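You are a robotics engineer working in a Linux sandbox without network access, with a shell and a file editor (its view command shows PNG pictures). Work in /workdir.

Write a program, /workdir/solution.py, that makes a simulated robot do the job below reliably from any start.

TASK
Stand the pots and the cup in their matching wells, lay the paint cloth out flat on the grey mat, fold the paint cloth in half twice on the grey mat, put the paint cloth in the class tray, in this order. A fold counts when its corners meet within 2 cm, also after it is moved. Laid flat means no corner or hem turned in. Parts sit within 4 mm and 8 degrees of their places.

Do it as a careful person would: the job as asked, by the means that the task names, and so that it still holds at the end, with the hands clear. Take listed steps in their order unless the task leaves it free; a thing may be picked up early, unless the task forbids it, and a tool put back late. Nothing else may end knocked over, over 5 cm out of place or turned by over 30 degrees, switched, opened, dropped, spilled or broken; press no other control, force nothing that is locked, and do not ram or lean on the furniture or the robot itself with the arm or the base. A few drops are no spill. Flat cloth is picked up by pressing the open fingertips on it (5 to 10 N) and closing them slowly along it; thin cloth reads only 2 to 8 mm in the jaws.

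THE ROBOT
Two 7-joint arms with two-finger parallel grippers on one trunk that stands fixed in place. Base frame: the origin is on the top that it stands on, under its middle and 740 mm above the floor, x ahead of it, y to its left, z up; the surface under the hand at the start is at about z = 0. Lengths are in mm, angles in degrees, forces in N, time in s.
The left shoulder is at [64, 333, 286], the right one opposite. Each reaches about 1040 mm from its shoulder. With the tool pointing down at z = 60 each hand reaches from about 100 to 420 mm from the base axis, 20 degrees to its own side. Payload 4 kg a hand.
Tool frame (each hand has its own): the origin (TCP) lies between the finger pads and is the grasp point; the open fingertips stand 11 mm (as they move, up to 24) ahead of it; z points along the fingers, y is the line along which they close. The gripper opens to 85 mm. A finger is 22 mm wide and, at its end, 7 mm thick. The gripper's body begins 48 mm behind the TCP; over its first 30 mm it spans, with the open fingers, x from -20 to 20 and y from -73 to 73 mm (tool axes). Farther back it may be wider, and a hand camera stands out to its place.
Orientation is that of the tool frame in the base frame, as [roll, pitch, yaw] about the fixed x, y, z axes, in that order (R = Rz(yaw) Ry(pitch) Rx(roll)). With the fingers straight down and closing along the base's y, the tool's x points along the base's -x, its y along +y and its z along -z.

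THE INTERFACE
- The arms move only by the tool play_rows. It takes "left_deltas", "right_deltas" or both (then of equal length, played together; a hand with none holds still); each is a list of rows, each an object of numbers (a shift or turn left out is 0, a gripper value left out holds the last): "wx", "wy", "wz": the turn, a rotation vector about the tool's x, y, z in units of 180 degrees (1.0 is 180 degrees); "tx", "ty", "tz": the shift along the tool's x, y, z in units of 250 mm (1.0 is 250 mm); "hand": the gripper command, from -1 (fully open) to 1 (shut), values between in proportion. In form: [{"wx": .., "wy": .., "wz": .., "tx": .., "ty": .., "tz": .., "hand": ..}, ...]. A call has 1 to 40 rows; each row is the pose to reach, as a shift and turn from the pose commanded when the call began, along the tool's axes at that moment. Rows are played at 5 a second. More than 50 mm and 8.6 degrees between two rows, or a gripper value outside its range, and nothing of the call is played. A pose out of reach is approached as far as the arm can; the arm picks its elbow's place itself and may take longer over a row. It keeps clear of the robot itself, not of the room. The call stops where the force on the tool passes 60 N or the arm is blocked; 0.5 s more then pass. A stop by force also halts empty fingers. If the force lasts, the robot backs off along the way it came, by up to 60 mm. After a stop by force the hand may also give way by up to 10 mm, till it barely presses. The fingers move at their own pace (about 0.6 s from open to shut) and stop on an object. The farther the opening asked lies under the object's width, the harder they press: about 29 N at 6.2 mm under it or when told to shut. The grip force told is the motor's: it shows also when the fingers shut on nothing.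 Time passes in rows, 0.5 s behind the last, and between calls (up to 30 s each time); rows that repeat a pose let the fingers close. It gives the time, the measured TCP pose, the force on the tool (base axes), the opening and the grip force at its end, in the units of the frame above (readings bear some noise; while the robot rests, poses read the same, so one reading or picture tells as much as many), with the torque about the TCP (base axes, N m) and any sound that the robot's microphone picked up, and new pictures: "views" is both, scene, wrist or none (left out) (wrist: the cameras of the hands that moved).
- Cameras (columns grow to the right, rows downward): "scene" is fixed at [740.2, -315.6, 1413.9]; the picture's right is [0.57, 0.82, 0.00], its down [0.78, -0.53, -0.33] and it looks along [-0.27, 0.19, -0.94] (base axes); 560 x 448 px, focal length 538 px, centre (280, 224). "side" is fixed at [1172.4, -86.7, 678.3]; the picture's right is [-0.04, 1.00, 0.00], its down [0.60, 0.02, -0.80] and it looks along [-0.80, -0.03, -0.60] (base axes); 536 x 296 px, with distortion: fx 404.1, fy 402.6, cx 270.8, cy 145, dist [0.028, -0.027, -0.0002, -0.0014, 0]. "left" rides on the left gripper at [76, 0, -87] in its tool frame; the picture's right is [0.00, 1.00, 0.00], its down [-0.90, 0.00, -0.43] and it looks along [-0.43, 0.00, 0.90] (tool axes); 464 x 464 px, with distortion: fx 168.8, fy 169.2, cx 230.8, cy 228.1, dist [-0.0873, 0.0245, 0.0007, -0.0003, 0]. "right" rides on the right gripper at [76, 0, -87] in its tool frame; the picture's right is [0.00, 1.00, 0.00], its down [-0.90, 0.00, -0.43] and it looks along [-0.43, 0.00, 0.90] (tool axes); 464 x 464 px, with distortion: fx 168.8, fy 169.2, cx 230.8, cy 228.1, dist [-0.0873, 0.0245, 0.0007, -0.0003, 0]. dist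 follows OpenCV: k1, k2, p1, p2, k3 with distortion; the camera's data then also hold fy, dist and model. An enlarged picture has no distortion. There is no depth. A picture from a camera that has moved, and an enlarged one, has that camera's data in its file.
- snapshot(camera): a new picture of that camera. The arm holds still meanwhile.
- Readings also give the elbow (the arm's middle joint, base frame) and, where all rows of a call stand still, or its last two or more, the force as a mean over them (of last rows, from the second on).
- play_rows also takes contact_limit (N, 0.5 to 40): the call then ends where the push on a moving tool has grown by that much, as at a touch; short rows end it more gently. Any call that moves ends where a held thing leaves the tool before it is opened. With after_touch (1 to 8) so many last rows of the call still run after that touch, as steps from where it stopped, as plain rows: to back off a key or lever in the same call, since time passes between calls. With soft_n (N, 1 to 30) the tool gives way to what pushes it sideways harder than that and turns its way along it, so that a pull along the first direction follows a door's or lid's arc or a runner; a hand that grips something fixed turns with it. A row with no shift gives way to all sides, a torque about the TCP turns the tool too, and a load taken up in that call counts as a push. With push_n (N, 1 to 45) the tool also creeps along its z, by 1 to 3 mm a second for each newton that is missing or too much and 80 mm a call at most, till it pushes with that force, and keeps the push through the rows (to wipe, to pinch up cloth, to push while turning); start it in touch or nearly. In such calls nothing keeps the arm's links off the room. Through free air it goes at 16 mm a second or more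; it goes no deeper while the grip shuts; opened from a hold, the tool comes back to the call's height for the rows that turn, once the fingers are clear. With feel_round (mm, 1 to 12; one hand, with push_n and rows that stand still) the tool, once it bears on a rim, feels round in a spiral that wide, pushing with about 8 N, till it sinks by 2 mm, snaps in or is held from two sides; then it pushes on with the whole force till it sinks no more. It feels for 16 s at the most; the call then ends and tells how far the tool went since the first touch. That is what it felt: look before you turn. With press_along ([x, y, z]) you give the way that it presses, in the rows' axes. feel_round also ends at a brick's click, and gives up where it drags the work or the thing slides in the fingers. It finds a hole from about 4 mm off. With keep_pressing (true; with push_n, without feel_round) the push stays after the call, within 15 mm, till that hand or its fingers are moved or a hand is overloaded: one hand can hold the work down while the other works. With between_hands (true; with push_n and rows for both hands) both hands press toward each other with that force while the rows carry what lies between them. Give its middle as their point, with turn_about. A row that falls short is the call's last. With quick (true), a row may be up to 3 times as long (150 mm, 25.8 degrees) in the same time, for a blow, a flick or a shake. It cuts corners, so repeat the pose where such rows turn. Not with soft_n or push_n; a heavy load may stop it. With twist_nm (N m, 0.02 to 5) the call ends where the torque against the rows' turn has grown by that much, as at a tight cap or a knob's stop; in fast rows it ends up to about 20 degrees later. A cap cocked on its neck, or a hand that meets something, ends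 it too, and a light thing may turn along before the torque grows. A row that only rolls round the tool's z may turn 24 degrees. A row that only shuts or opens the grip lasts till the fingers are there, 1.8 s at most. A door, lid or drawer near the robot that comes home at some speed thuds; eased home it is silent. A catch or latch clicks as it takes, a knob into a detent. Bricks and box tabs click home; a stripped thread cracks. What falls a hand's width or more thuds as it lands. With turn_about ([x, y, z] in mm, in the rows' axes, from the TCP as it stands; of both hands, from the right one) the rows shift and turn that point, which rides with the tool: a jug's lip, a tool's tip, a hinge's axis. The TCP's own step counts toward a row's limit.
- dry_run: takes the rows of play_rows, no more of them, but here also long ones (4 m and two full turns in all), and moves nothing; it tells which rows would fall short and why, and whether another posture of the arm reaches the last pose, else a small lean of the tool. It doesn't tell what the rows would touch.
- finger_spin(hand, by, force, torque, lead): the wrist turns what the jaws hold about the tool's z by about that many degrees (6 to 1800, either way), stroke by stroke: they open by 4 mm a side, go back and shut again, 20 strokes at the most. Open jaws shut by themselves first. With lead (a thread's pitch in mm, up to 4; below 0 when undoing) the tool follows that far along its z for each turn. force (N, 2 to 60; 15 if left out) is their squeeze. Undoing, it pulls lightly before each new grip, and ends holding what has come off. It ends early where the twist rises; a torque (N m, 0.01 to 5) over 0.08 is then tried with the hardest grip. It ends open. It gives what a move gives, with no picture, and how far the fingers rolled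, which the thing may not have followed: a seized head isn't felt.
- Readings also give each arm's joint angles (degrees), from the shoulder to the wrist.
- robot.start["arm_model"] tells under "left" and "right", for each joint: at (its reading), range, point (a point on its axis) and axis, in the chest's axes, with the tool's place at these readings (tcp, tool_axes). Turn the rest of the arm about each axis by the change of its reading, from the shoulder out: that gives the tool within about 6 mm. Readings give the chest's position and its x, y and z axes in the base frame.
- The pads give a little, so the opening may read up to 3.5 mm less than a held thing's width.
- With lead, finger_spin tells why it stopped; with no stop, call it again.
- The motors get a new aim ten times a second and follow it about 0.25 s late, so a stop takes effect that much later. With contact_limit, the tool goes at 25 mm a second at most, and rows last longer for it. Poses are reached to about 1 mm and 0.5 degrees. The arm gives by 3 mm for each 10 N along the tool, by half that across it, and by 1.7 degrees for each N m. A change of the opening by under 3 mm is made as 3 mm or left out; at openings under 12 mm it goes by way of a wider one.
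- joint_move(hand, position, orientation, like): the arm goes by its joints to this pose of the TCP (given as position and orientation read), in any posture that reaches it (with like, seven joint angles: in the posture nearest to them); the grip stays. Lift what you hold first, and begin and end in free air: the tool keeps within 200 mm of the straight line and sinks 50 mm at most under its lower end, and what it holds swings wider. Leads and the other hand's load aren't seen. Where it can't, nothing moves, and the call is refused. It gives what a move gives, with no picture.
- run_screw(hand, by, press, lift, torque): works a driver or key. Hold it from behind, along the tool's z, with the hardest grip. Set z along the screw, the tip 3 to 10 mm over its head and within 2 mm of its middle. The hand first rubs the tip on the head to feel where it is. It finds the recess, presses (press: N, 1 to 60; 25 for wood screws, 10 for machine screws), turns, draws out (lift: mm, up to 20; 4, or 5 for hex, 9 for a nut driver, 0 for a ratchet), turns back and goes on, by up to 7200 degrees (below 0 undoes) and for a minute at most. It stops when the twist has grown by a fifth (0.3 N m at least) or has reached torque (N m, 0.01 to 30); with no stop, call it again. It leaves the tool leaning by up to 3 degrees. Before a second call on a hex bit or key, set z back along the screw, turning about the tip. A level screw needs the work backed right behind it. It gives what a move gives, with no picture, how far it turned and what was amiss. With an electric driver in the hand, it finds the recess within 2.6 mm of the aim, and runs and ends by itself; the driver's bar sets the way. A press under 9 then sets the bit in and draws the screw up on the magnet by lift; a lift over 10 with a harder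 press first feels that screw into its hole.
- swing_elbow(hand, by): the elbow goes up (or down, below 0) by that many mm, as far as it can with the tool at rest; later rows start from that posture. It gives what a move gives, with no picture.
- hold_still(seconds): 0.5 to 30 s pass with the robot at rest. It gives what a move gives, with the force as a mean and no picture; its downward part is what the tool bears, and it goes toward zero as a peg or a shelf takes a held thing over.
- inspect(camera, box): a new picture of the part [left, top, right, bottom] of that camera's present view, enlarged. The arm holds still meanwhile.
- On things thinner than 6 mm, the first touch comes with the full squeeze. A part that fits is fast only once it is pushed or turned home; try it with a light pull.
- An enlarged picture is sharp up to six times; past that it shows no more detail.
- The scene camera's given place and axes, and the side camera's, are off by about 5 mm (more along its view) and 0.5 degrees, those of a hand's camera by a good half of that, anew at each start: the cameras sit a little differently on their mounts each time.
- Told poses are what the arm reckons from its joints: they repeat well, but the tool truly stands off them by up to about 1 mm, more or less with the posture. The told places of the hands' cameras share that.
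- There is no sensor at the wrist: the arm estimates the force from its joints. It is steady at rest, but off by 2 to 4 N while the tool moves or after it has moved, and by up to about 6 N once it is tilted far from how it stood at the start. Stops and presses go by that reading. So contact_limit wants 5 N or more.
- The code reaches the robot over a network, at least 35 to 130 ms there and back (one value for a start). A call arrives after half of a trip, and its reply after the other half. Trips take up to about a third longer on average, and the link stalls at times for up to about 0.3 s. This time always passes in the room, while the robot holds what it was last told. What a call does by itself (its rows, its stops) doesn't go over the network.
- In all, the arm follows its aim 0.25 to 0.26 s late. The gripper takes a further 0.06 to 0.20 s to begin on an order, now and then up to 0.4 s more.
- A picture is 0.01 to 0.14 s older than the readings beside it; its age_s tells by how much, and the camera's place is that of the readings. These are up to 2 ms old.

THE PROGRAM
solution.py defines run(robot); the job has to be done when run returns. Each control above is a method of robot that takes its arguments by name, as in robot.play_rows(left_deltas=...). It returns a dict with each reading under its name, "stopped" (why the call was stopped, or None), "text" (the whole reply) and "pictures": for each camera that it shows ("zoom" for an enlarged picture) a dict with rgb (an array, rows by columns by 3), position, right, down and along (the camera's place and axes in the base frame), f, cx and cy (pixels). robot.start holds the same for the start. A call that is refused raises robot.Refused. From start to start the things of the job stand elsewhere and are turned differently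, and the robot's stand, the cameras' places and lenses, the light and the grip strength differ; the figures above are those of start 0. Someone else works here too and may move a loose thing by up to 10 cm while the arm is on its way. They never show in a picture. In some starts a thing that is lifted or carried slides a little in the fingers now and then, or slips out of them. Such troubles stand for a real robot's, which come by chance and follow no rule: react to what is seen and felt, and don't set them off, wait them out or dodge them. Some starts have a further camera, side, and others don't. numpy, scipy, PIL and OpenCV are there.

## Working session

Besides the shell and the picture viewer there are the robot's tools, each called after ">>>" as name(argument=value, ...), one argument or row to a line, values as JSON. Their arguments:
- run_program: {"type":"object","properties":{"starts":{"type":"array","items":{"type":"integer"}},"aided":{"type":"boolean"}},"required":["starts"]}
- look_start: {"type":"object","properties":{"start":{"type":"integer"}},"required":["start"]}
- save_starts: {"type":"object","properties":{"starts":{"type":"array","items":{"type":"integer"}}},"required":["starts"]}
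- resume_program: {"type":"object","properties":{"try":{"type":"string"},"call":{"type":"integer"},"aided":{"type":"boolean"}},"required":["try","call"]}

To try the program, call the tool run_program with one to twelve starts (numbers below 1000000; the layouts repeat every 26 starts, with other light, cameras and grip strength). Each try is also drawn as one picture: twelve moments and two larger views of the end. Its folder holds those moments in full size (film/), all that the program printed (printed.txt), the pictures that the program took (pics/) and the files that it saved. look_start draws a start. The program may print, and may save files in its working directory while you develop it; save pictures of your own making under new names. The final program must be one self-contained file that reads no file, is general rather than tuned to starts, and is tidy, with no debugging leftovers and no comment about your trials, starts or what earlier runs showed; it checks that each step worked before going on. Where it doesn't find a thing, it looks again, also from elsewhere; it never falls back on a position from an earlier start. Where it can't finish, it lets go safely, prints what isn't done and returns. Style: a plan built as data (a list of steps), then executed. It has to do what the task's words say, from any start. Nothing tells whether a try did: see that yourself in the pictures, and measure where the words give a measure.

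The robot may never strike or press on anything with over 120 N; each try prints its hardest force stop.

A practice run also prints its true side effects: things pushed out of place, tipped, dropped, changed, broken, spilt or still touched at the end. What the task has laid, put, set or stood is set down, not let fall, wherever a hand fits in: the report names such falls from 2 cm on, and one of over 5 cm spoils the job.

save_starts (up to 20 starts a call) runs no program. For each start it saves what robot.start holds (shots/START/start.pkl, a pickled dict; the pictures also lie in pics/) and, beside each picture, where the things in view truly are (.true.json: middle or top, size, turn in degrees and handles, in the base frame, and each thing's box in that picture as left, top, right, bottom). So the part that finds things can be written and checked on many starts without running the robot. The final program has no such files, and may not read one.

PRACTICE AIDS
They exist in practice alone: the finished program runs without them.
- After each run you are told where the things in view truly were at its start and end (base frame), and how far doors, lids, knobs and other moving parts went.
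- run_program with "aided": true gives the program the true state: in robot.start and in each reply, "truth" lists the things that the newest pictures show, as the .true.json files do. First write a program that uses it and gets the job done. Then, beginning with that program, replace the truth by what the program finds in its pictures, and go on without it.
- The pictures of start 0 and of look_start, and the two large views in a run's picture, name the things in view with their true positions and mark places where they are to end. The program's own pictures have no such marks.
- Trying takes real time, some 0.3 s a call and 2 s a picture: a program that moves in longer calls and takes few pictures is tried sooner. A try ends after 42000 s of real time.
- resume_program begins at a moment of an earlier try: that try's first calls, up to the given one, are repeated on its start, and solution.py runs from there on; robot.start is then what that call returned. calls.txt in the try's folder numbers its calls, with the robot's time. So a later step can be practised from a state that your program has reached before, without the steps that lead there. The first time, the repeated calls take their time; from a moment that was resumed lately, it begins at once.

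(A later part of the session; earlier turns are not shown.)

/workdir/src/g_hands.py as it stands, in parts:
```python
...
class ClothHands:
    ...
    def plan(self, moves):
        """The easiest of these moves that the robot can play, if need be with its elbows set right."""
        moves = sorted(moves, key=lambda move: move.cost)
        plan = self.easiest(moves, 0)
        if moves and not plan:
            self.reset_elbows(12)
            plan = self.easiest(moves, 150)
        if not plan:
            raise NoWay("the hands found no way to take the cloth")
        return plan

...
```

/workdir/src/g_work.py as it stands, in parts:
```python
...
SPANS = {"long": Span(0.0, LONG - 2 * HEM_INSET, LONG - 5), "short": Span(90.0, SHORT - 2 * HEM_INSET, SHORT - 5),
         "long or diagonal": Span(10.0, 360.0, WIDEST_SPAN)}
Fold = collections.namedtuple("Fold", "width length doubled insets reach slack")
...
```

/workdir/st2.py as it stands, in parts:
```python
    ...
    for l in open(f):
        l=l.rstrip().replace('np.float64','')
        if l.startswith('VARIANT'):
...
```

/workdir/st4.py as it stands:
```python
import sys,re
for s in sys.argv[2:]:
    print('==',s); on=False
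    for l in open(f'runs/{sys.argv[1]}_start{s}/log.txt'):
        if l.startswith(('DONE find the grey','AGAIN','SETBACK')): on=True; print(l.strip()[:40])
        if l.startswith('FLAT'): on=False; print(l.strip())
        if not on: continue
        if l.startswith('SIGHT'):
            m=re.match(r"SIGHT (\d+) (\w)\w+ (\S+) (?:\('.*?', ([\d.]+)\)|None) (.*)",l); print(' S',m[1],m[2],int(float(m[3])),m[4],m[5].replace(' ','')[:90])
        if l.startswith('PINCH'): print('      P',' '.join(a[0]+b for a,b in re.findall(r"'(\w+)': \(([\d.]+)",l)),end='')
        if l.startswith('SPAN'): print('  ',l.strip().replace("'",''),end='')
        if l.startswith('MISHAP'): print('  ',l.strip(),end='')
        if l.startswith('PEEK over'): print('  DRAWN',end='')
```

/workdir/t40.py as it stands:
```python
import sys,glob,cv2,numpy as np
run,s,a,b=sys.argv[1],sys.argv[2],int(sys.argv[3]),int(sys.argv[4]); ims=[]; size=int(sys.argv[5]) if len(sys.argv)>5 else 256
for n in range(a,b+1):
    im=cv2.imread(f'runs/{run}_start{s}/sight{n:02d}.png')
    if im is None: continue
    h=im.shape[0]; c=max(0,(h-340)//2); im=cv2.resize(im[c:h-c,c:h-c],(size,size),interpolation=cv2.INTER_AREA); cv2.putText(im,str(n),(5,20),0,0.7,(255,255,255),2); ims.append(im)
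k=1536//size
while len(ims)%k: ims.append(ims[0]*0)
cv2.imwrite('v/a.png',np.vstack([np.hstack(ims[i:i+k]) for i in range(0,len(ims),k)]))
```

View /workdir/v/a.png

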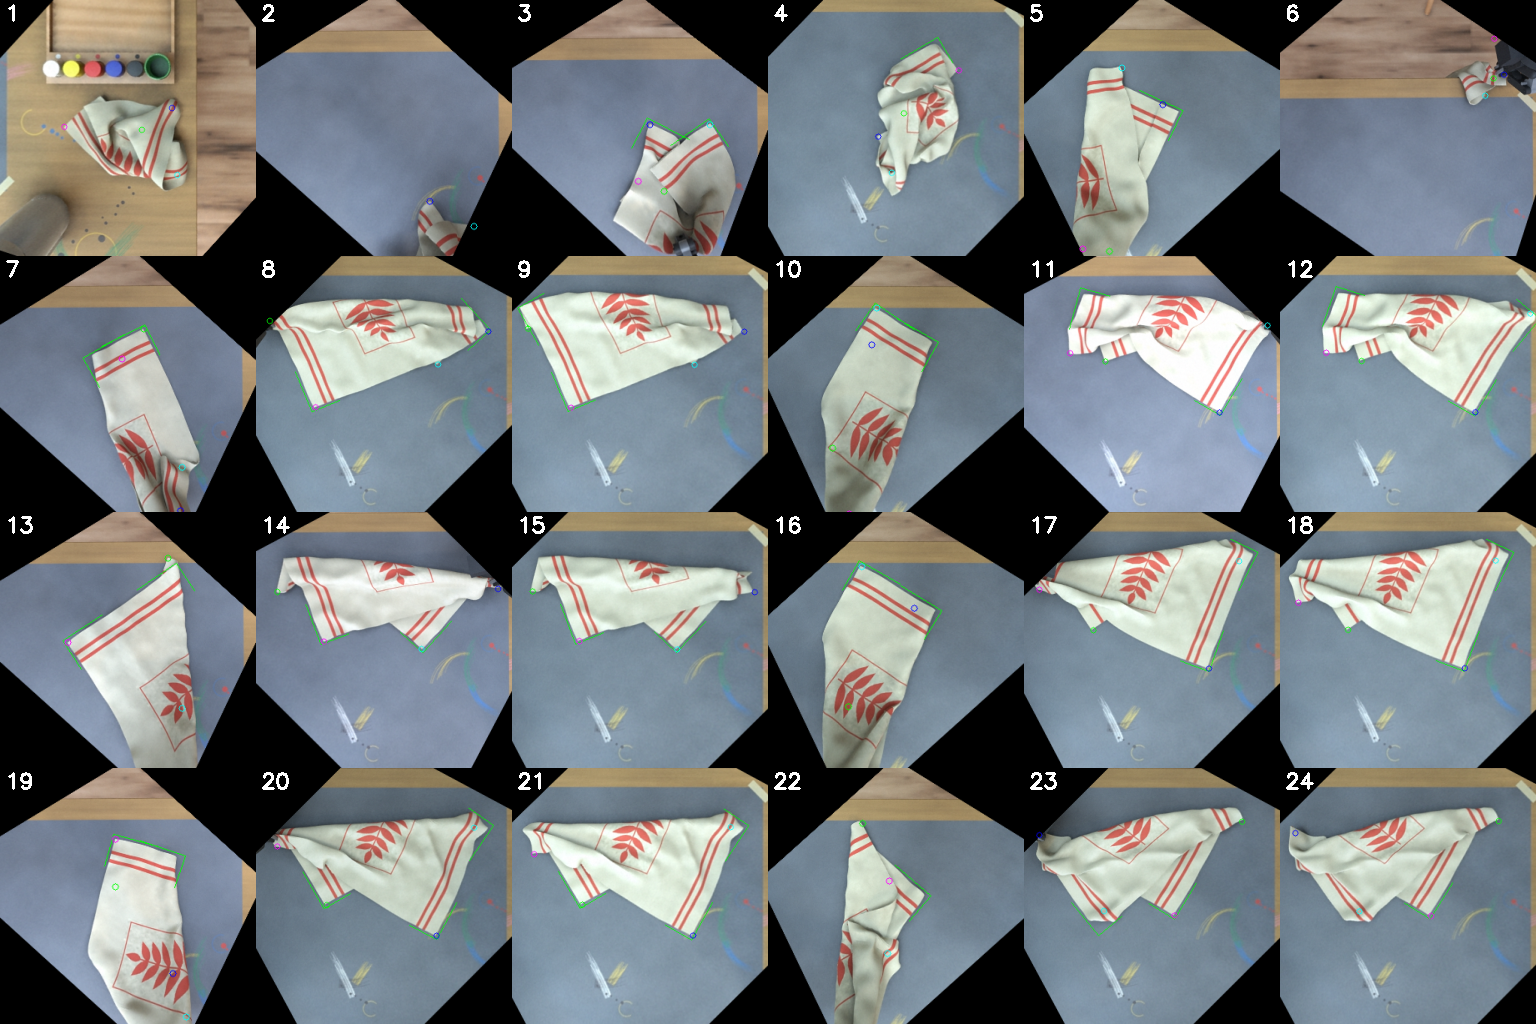

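```bash
cd /workdir && python3 st4.py 048 212 214 219 220 | awk '/^==/{print;on=0} /^AGAIN/{on=1} on' | cut -c1-190 | sed 's/the hands found no way to take the cloth/NOWAY/g; s/long or diagonal/LD/; s/left: //; s/right: //'
```

```text
== 212
AGAIN 466.6
 S 13 r 473 0.26 [(1,3,1,1.0,1.0),(3,134,-1,0.99,1.0)]
      P r4.1 S 14 l 501 0.23 [(3,2,1,0.95,1.0),(0,65,-1,0.93,1.0)]
      P l4.4   SPAN LD 272 {0.65, -0.45} S 15 r 550 0.23 [(1,78,1,0.83,1.0),(2,7,-1,0.62,1.0)]
      P r5.3   SPAN LD 393 {0.5, 0.32} S 16 r 585 0.32 [(2,65,-1,0.9,1.0),(1,31,1,0.73,1.0)]
      P r12.4   SPAN LD 387 {0.35, 0.6} S 17 l 616 0.11 []
   MISHAP NOWAY S 18 l 638 0.47 [(3,2,-1,0.98,1.0)]
      P l4.8   SPAN LD 439 {0.68, 0.45} S 19 r 672 0.48 [(0,2,1,0.99,1.0),(2,4,-1,0.92,1.0)]
 S 20 r 677 0.51 [(0,3,1,1.0,1.0),(2,3,-1,0.91,1.0)]
 S 21 r 680 0.51 [(0,2,1,1.0,1.0),(2,4,-1,0.89,1.0),(3,22,-1,0.59,1.0)]
      P l5.3 r2.4   SPAN short 234 {0.29, 1.0} S 22 l 724 0.34 []
      P l8.8   SPAN LD 394 {0.15, 0.85} S 23 l 754 0.49 [(1,2,1,0.99,1.0),(2,4,-1,0.56,1.0)]
 S 24 r 770 0.49 [(1,1,1,1.0,1.0)]
      P l3.2 S 25 r 804 0.41 [(3,51,1,1.0,1.0),(0,63,-1,0.99,1.0)]
      P r3.2   SPAN LD 416 {0.85, 1.0} S 26 l 834 0.4 [(0,3,-1,0.9,1.0),(1,4,1,0.68,1.0),(1,79,-1,0.67,1.0),(2,4,1,0.62,1.0)]
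 S 27 r 841 0.41 [(0,3,-1,0.9,1.0),(1,81,-1,0.71,1.0),(3,33,1,0.71,1.0),(1,3,1,0.7,1.0),(2,2,1,0.63,1.0)]
      P l7.7 S 28 r 876 0.39 [(2,3,1,0.87,1.0),(1,4,1,0.78,1.0),(2,105,-1,0.64,0.9)]
      P r4.1   SPAN LD 440 {0.45, 0.57} S 29 l 911 0.48 [(3,3,1,0.99,1.0),(0,5,-1,0.63,1.0)]
 S 30 r 918 0.49 [(3,4,1,1.0,1.0),(0,2,-1,0.65,1.0)]
      P l5.3 S 31 r 954 0.39 [(1,3,1,0.99,1.0),(2,79,-1,0.93,1.0)]
== 214
AGAIN 479.2
 S 12 r 487 0.26 [(3,135,-1,0.98,1.0),(1,4,1,0.89,1.0)]
      P r3.9 S 13 l 525 0.42 [(3,3,1,0.97,1.0),(3,107,-1,0.95,0.0)]
      P l3.1   SPAN LD 333 {0.95, -0.45} S 14 r 576 0.39 [(1,72,1,0.74,1.0),(2,3,-1,0.57,1.0)]
      P r3.9   SPAN LD 385 {0.8, 0.27} S 15 r 625 0.12 []
   MISHAP NOWAY   MISHAP NOWAY   MISHAP NOWAY S 16 r 651 0.25 []
      P l7.3 S 17 r 687 0.33 [(2,102,-1,0.97,1.0),(1,3,1,0.94,1.0)]
      P r6.4   SPAN LD 367 {np.float32(-0.03), 0.67} S 18 l 723 0.35 [(2,3,-1,0.84,1.0)]
 S 19 r 730 0.36 [(2,10,-1,0.8,0.3)]
      P l4.5 S 20 r 765 0.42 [(3,7,1,0.89,1.0),(0,7,1,0.82,1.0),(1,2,1,0.8,1.0)]
      P r3.6   SPAN LD 439 {0.35, 0.52} S 21 l 800 0.44 [(1,6,1,0.99,1.0)]
      P l3.6   MISHAP the cloth left the right hand S 22 r 845 0.34 [(0,76,-1,0.95,1.0),(3,7,1,0.86,1.0)]
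      P r3.9   SPAN LD 423 {0.54, 0.56} S 23 l 881 0.49 [(2,8,1,0.99,1.0),(0,7,-1,0.96,1.0)]
 S 24 r 888 0.55 [(2,3,1,1.0,1.0),(0,2,-1,0.94,1.0),(3,41,1,0.63,1.0)]
      P l3.9 S 25 r 923 0.29 []
== 219
AGAIN 434.6
 S 9 r 440 0.26 [(3,127,-1,1.0,1.0),(1,6,1,1.0,1.0)]
      P l5.1 S 10 r 477 0.32 [(3,100,1,0.92,1.0),(0,5,-1,0.85,1.0),(2,42,1,0.69,0.8),(2,42,1,0.69,0.7)]
      P r7.1   SPAN LD 286 {-0.45, 0.62} S 11 l 523 0.38 [(2,4,1,0.94,1.0),(1,107,-1,0.83,1.0)]
      P l5.1   SPAN LD 437 {0.64, 0.47} S 12 r 556 0.41 [(3,6,-1,0.84,0.3),(1,2,1,0.6,1.0)]
      P r0.0   MISHAP the cloth left the right hand S 13 r 569 0.4 [(3,5,-1,0.68,1.0),(1,2,1,0.58,1.0)]
 S 14 r 576 0.41 [(3,4,-1,0.69,1.0)]
      P l4.4 S 15 r 610 0.29 [(1,5,-1,0.94,1.0),(2,6,1,0.92,1.0)]
      P r4.1   SPAN LD 367 {0.24, 0.64} S 16 l 645 0.38 [(2,3,-1,0.99,1.0),(3,56,1,0.8,1.0),(0,23,-1,0.88,0.0)]
   MISHAP NOWAY S 17 l 666 0.38 [(3,4,1,0.99,1.0),(0,62,-1,1.0,1.0)]
      P l2.0   SPAN LD 439 {0.99, 0.49} S 18 r 697 0.4 [(2,3,-1,1.0,1.0),(0,3,1,0.64,1.0),(1,57,1,0.58,1.0)]
 S 19 r 704 0.44 [(2,4,-1,1.0,1.0),(0,7,1,0.62,1.0),(1,57,1,0.61,1.0)]
      P l2.4 S 20 r 735 0.37 []
      P r4.1   SPAN LD 424 {0.85, 0.15} S 21 r 768 0.44 [(1,3,1,1.0,1.0),(0,10,1,0.68,1.0)]
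 S 22 r 783 0.44 [(1,2,1,1.0,1.0),(0,13,1,0.69,1.0)]
      P l2.4 S 23 r 810 0.41 [(3,4,1,1.0,1.0),(0,58,-1,0.99,1.0)]
      P r2.4   SPAN LD 438 {0.85, 1.0} S 24 l 839 0.56 [(0,3,-1,0.96,1.0),(3,7,1,0.7,0.7)]
 S 25 r 846 0.61 [(0,3,-1,0.93,1.0),(3,23,1,0.7,0.9),(1,9,1,0.55,1.0)]
      P l2.4 r2.0   SPAN short 241 {0.93, 0.7} S 26 r 889 0.37 [(2,5,1,0.85,1.0),(1,2,1,0.76,1.0)]
      P r2.4   SPAN LD 436 {0.78, 0.85} S 27 l 919 0.42 [(3,1,1,0.99,1.0),(0,2,-1,0.77,1.0)]
      P l7.1   SPAN LD 370 {0.69, 0.7} S 28 l 954 0.08 []
   MISHAP NOWAY S 29 l 975 0.33 []
== 220
AGAIN 643.9
 S 11 r 652 0.28 [(3,133,-1,1.0,1.0),(1,4,1,0.98,1.0)]
      P r2.0 S 12 l 682 0.38 [(0,4,1,0.82,1.0)]
      P l4.8   SPAN LD 300 {0.15, -0.15} S 13 r 731 0.41 [(1,3,1,0.99,1.0),(2,124,-1,0.94,0.0)]
      P r2.4   SPAN LD 408 {-0.0, 0.99} S 14 l 761 0.51 [(0,1,1,0.99,1.0),(2,1,-1,0.96,1.0),(1,0,1,0.56,1.0)]
 S 15 r 774 0.53 [(0,1,1,1.0,1.0),(2,2,-1,0.96,1.0),(1,19,1,0.62,1.0)]
      P l2.4 r2.0   SPAN short 247 {0.96, 0.62} S 16 r 809 0.82 [(3,4,-1,1.0,1.0),(0,3,1,0.91,1.0)]
  DRAWN S 17 r 835 1.0 [(2,5,1,1.0,1.0),(3,2,-1,0.98,1.0),(0,3,1,0.98,1.0),(1,19,-1,0.97,0.3)]
      P l2.4 r6.8   SPAN short 252 {1.0, 0.67} S 18 r 874 0.85 [(3,3,-1,0.99,1.0),(0,3,1,0.92,1.0)]
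  DRAWN S 19 r 899 1.0 [(2,5,1,1.0,1.0),(3,2,-1,0.99,1.0),(0,4,1,0.98,1.0),(1,22,-1,1.0,0.2)]
      P l2.4 r2.4   SPAN short 257 {1.0, 1.0} S 20 r 938 0.86 [(3,3,-1,0.99,1.0),(0,4,1,0.92,1.0)]
  DRAWN S 21 r 966 1.0 [(2,5,1,1.0,1.0),(3,2,-1,0.98,1.0),(0,4,1,0.98,1.0),(1,25,-1,0.98,0.0)]
      P l8.3 r2.4   SPAN short 259 {0.7, 0.98} S 22 l 1000 0.86 [(3,4,-1,0.99,1.0),(0,2,1,0.95,1.0)]
  DRAWN S 23 r 1023 1.0 [(2,4,1,1.0,1.0),(3,3,-1,0.99,1.0),(0,4,1,0.98,1.0),(1,25,-1,1.0,0.0)]
      P l2.4 r2.4   SPAN short 257 {1.0, 1.0} S 24 r 1056 0.85 [(3,3,-1,0.99,1.0),(0,4,1,0.94,1.0)]
  DRAWN S 25 r 1083 1.0 [(2,5,1,1.0,1.0),(3,2,-1,0.99,1.0),(0,3,1,0.98,1.0),(1,26,-1,1.0,0.0)]
      P l2.4 r2.4   SPAN short 256 {1.0, 1.0}
```

```bash
cd /workdir && python3 st4.py 048 224 227 229 222 | awk '/^==/{print;on=0} /^AGAIN/{on=1} on' | cut -c1-190 | sed 's/the hands found no way to take the cloth/NOWAY/g; s/long or diagonal/LD/; s/left: //; s/right: //'
```

```text
== 224
AGAIN 423.2
 S 9 r 426 0.27 [(3,138,-1,0.99,1.0),(2,4,1,0.91,1.0)]
      P r9.0 S 10 l 461 0.12 []
   MISHAP NOWAY S 11 r 478 0.17 [(0,48,-1,0.9,0.9)]
      P l8.2 S 12 r 508 0.11 [(0,13,-1,0.82,1.0)]
   MISHAP NOWAY S 13 r 529 0.16 [(1,46,1,0.76,1.0),(0,27,-1,0.9,0.0)]
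      P l8.6 S 14 r 560 0.1 []
   MISHAP NOWAY S 15 r 579 0.15 [(1,39,1,0.73,1.0),(0,25,-1,0.88,0.5)]
      P l9.0 S 16 r 612 0.1 []
   MISHAP NOWAY S 17 r 632 0.15 [(3,39,-1,0.87,1.0),(1,23,1,0.71,1.0)]
      P l8.6 S 18 r 668 0.13 []
   MISHAP NOWAY S 19 r 688 0.15 [(1,42,-1,0.8,1.0),(1,55,1,0.78,1.0)]
 S 20 r 690 0.15 [(1,44,-1,0.89,1.0),(1,45,1,0.8,1.0)]
      P l12.1 S 21 r 720 0.12 []
   MISHAP NOWAY S 22 r 749 0.16 [(3,37,-1,0.8,1.0),(1,25,1,0.75,1.0)]
      P l9.8 S 23 r 780 0.12 []
   MISHAP NOWAY S 24 r 799 0.16 [(1,35,1,0.82,1.0),(0,37,-1,0.62,1.0)]
 S 25 r 802 0.16 [(1,37,1,0.77,1.0),(0,40,-1,0.71,1.0)]
      P l6.2 S 26 r 832 0.13 []
== 227
AGAIN 451.1
 S 11 r 453 0.28 [(2,7,1,0.95,1.0),(3,131,-1,0.9,0.9)]
      P r2.2 S 12 l 483 0.39 [(3,3,1,0.86,1.0),(0,8,1,0.7,1.0)]
      P l2.9   SPAN LD 273 {0.86, -0.15} S 13 r 530 0.23 [(1,6,1,0.9,1.0)]
      P r8.6   SPAN LD 340 {0.71, 0.15} S 14 r 567 0.31 [(1,4,-1,0.86,1.0)]
      P r2.5   SPAN LD 438 {0.56, 0.86} S 15 l 603 0.34 [(2,8,-1,0.79,0.3)]
 S 16 r 623 0.34 [(2,4,-1,0.75,1.0)]
      P l4.3 S 17 r 660 0.28 []
      P r3.6   SPAN LD 309 {0.3, 0.07} S 18 r 700 0.31 [(0,76,-1,0.68,1.0)]
      P r4.0   SPAN LD 371 {0.15, 0.38} S 19 l 735 0.09 []
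   MISHAP NOWAY S 20 l 762 0.28 []
      P l6.5   SPAN LD 353 {np.float32(0.1), 0.23} S 21 l 794 0.29 []
      P l6.1   SPAN LD 354 {np.float32(0.08), 0.08} S 22 l 832 0.28 []
      P l4.0   SPAN LD 348 {np.float32(0.05), -0.07} S 23 r 869 0.25 []
== 229
AGAIN 403.5
 S 10 r 407 0.26 [(1,3,1,1.0,1.0),(3,136,-1,0.98,1.0)]
      P l4.0 S 11 r 440 0.22 [(3,6,1,0.84,1.0),(0,53,-1,0.84,1.0)]
      P r13.6   SPAN LD 279 {-0.45, 0.54} S 12 l 479 0.27 [(1,26,1,0.96,1.0),(2,37,-1,0.95,1.0)]
      P l8.8   SPAN LD 372 {0.66, 0.39} S 13 r 508 0.07 []
   MISHAP NOWAY S 14 r 531 0.26 [(3,100,-1,1.0,1.0),(0,4,1,0.92,1.0)]
      P r6.4   SPAN LD 376 {0.51, 0.7} S 15 l 566 0.11 []
   MISHAP NOWAY S 16 l 588 0.28 [(2,87,1,0.86,1.0)]
      P l11.7   SPAN LD 391 {0.15, 0.55} S 17 l 618 0.39 [(2,3,1,0.95,1.0),(1,10,1,0.55,1.0)]
      P l2.9   SPAN LD 376 {0.95, 0.4} S 18 r 653 0.1 []
   MISHAP NOWAY S 19 r 677 0.35 [(0,4,1,1.0,1.0),(0,85,-1,0.94,0.2)]
      P r3.3   SPAN LD 438 {0.8, 1.0} S 20 l 711 0.55 [(3,2,-1,0.97,1.0)]
 S 21 r 718 0.58 [(0,27,1,0.97,1.0),(3,2,-1,0.96,1.0)]
      P l2.9 r4.0   SPAN short 231 {0.96, 0.67} S 22 r 764 0.51 [(1,5,-1,1.0,1.0),(2,3,1,1.0,1.0)]
      P r2.4   SPAN LD 420 {0.81, 1.0} S 23 l 797 0.65 [(0,0,1,0.99,1.0)]
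      P l6.8   SPAN LD 372 {0.69, 0.85} S 24 l 831 0.74 [(3,1,1,1.0,1.0),(2,2,-1,1.0,1.0),(0,20,-1,0.79,1.0)]
  DRAWN== 222
DONE find the grey mat 140.6
 S 1 r 145 0.28 [(1,27,-1,0.8,1.0),(3,6,-1,0.75,1.0)]
      P l3.6 S 2 r 181 0.39 [(1,6,-1,0.99,1.0),(1,83,1,0.94,1.0)]
      P r3.2   SPAN LD 438 {0.3, 0.99} S 3 l 216 0.54 [(0,2,1,0.98,1.0),(2,6,-1,0.97,1.0)]
      P l3.2   SPAN LD 388 {0.98, 0.84} S 4 r 252 0.8 [(2,4,-1,1.0,1.0),(3,2,1,1.0,1.0),(1,36,1,0.94,1.0),(0,43,-1,0.75,0.4)]
  DRAWN S 5 r 274 0.81 [(2,4,-1,1.0,1.0),(3,3,1,1.0,1.0),(0,49,-1,1.0,1.0),(1,34,1,0.99,1.0)]
      P l2.8 r3.6   SPAN long 374 {1.0, 0.7} S 6 r 308 0.75 [(0,2,1,1.0,1.0),(1,4,-1,0.99,1.0),(2,9,1,0.88,0.7),(3,46,-1,0.72,0.5)]
  DRAWN S 7 r 337 1.0 [(3,2,-1,1.0,1.0),(0,2,1,1.0,1.0),(2,4,1,0.99,1.0),(1,4,-1,0.99,1.0)]
FLAT 337.9 1.0
AGAIN 459.6
 S 11 r 462 0.26 [(3,140,-1,0.99,1.0),(2,2,1,0.98,1.0)]
      P l3.6 S 12 r 494 0.31 [(0,3,1,0.75,1.0),(3,83,-1,0.7,1.0),(1,16,-1,0.64,1.0)]
      P r3.2   SPAN LD 275 {-0.45, 0.75} S 13 l 540 0.37 [(1,75,-1,1.0,1.0),(2,3,1,1.0,1.0)]
      P l2.8   SPAN LD 437 {1.0, 0.6} S 14 r 572 0.54 [(1,2,1,1.0,1.0),(3,4,-1,0.99,1.0),(0,46,1,0.6,1.0)]
 S 15 r 579 0.56 [(1,3,1,1.0,1.0),(3,3,-1,1.0,1.0),(0,46,1,0.58,1.0)]
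 S 16 r 582 0.56 [(3,4,-1,1.0,1.0),(1,3,1,1.0,1.0)]
      P l3.2 S 17 r 617 0.57 [(0,4,-1,1.0,1.0),(3,3,1,1.0,1.0)]
      P r4.0   SPAN LD 412 {0.85, 0.7} S 18 r 652 0.54 [(2,2,1,1.0,1.0),(0,3,-1,0.93,1.0),(3,32,1,0.81,1.0)]
 S 19 r 658 0.56 [(2,3,1,1.0,1.0),(0,3,-1,0.92,1.0),(3,32,1,0.79,1.0)]
      P l2.8 r4.0   SPAN short 219 {0.92, 0.49} S 20 r 704 0.38 [(2,3,-1,1.0,1.0),(2,140,1,0.97,0.0)]
      P r2.8   SPAN LD 436 {0.77, 1.0} S 21 l 738 0.55 [(3,4,1,0.99,1.0),(0,4,-1,0.99,1.0)]
 S 22 r 747 0.56 [(0,1,-1,1.0,1.0),(3,2,1,1.0,1.0)]
      P l2.8 r4.0   SPAN short 258 {1.0, 0.7} S 23 r 783 0.84 [(1,2,-1,1.0,1.0),(2,5,1,0.9,1.0)]
  DRAWN S 24 r 803 1.0 [(0,3,1,1.0,1.0),(3,5,-1,0.99,1.0),(1,2,-1,0.98,1.0),(2,2,1,0.98,1.0)]
FLAT 803.8 1.0
```

```bash
cd /workdir && python3 t40.py 048 220 14 25 && cp v/a.png v/b.png && python3 t40.py 048 224 9 20 && python3 -c "
import cv2,numpy as np
cv2.imwrite('v/a.png',np.vstack([cv2.imread('v/b.png'),cv2.imread('v/a.png')]))"; grep "plan " runs/048_start220/log.txt | tail -7 | cut -c1-420 | sed 's/np.float64//g; s/Corner//g; s/array//g' | sed -E 's/([0-9]+\.[0-9])[0-9]+/\1/g'
```

```text
  plan 6 42 26 ({'right': (xy=([629.6, 108.0]), course=(131.7), side=1, score=0.9, tip=1.0)}, 'long or diagonal') {'right': (312, [0.0, -0.0])}
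  plan 3 178 136 ({'left': (xy=([399.7,  46.8]), course=(51.2), side=-1, score=0.9, tip=1.0), 'right': (xy=([588.1, -99.2]), course=(55.4), side=1, score=0.6, tip=0.9)}, 'short') {'left': (141, [-5.0, 4.0]), 'right': (145, [5.0, -3.0])}
  plan 13 52 27 ({'left': (xy=([640.7, 273.0]), course=(-177.2), side=1, score=0.9, tip=1.0), 'right': (xy=([646.3,   0.7]), course=(179.4), side=-1, score=0.9, tip=0.3)}, 'short') {'left': (93, [-0.0, 0.0]), 'right': (89, [0.0, 0.0])}
  plan 13 45 20 ({'left': (xy=([643.8  , 237.8]), course=(179.8), side=1, score=1.0, tip=1.0), 'right': (xy=([640.5, -41.0]), course=(-179.9), side=-1, score=0.9, tip=0.1)}, 'short') {'left': (90, [0.0, 0.0]), 'right': (90, [-0.0, 0.0])}
  plan 13 49 24 ({'left': (xy=([643.7, 238.7]), course=(-179.9), side=1, score=1.0, tip=1.0), 'right': (xy=([640.2, -39.6]), course=(179.3), side=-1, score=0.9, tip=0.0)}, 'short') {'left': (90, [-0.0, 0.0]), 'right': (89, [0.0, 0.0])}
  plan 15 41 21 ({'left': (xy=([643.3, 243.0]), course=(-179.0), side=1, score=1.0, tip=1.0), 'right': (xy=([645.7, -36.0 ]), course=(-179.4), side=-1, score=0.9, tip=0.0)}, 'short') {'left': (271, [0.0, -0.0]), 'right': (271, [0.0, -0.0])}
  plan 15 41 20 ({'left': (xy=([643.7, 239.8]), course=(-179.5), side=1, score=1.0, tip=1.0), 'right': (xy=([640.7, -39.4]), course=(-179.8), side=-1, score=0.9, tip=0.0)}, 'short') {'left': (270, [0.0, -0.0]), 'right': (270, [0.0, -0.0])}
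```

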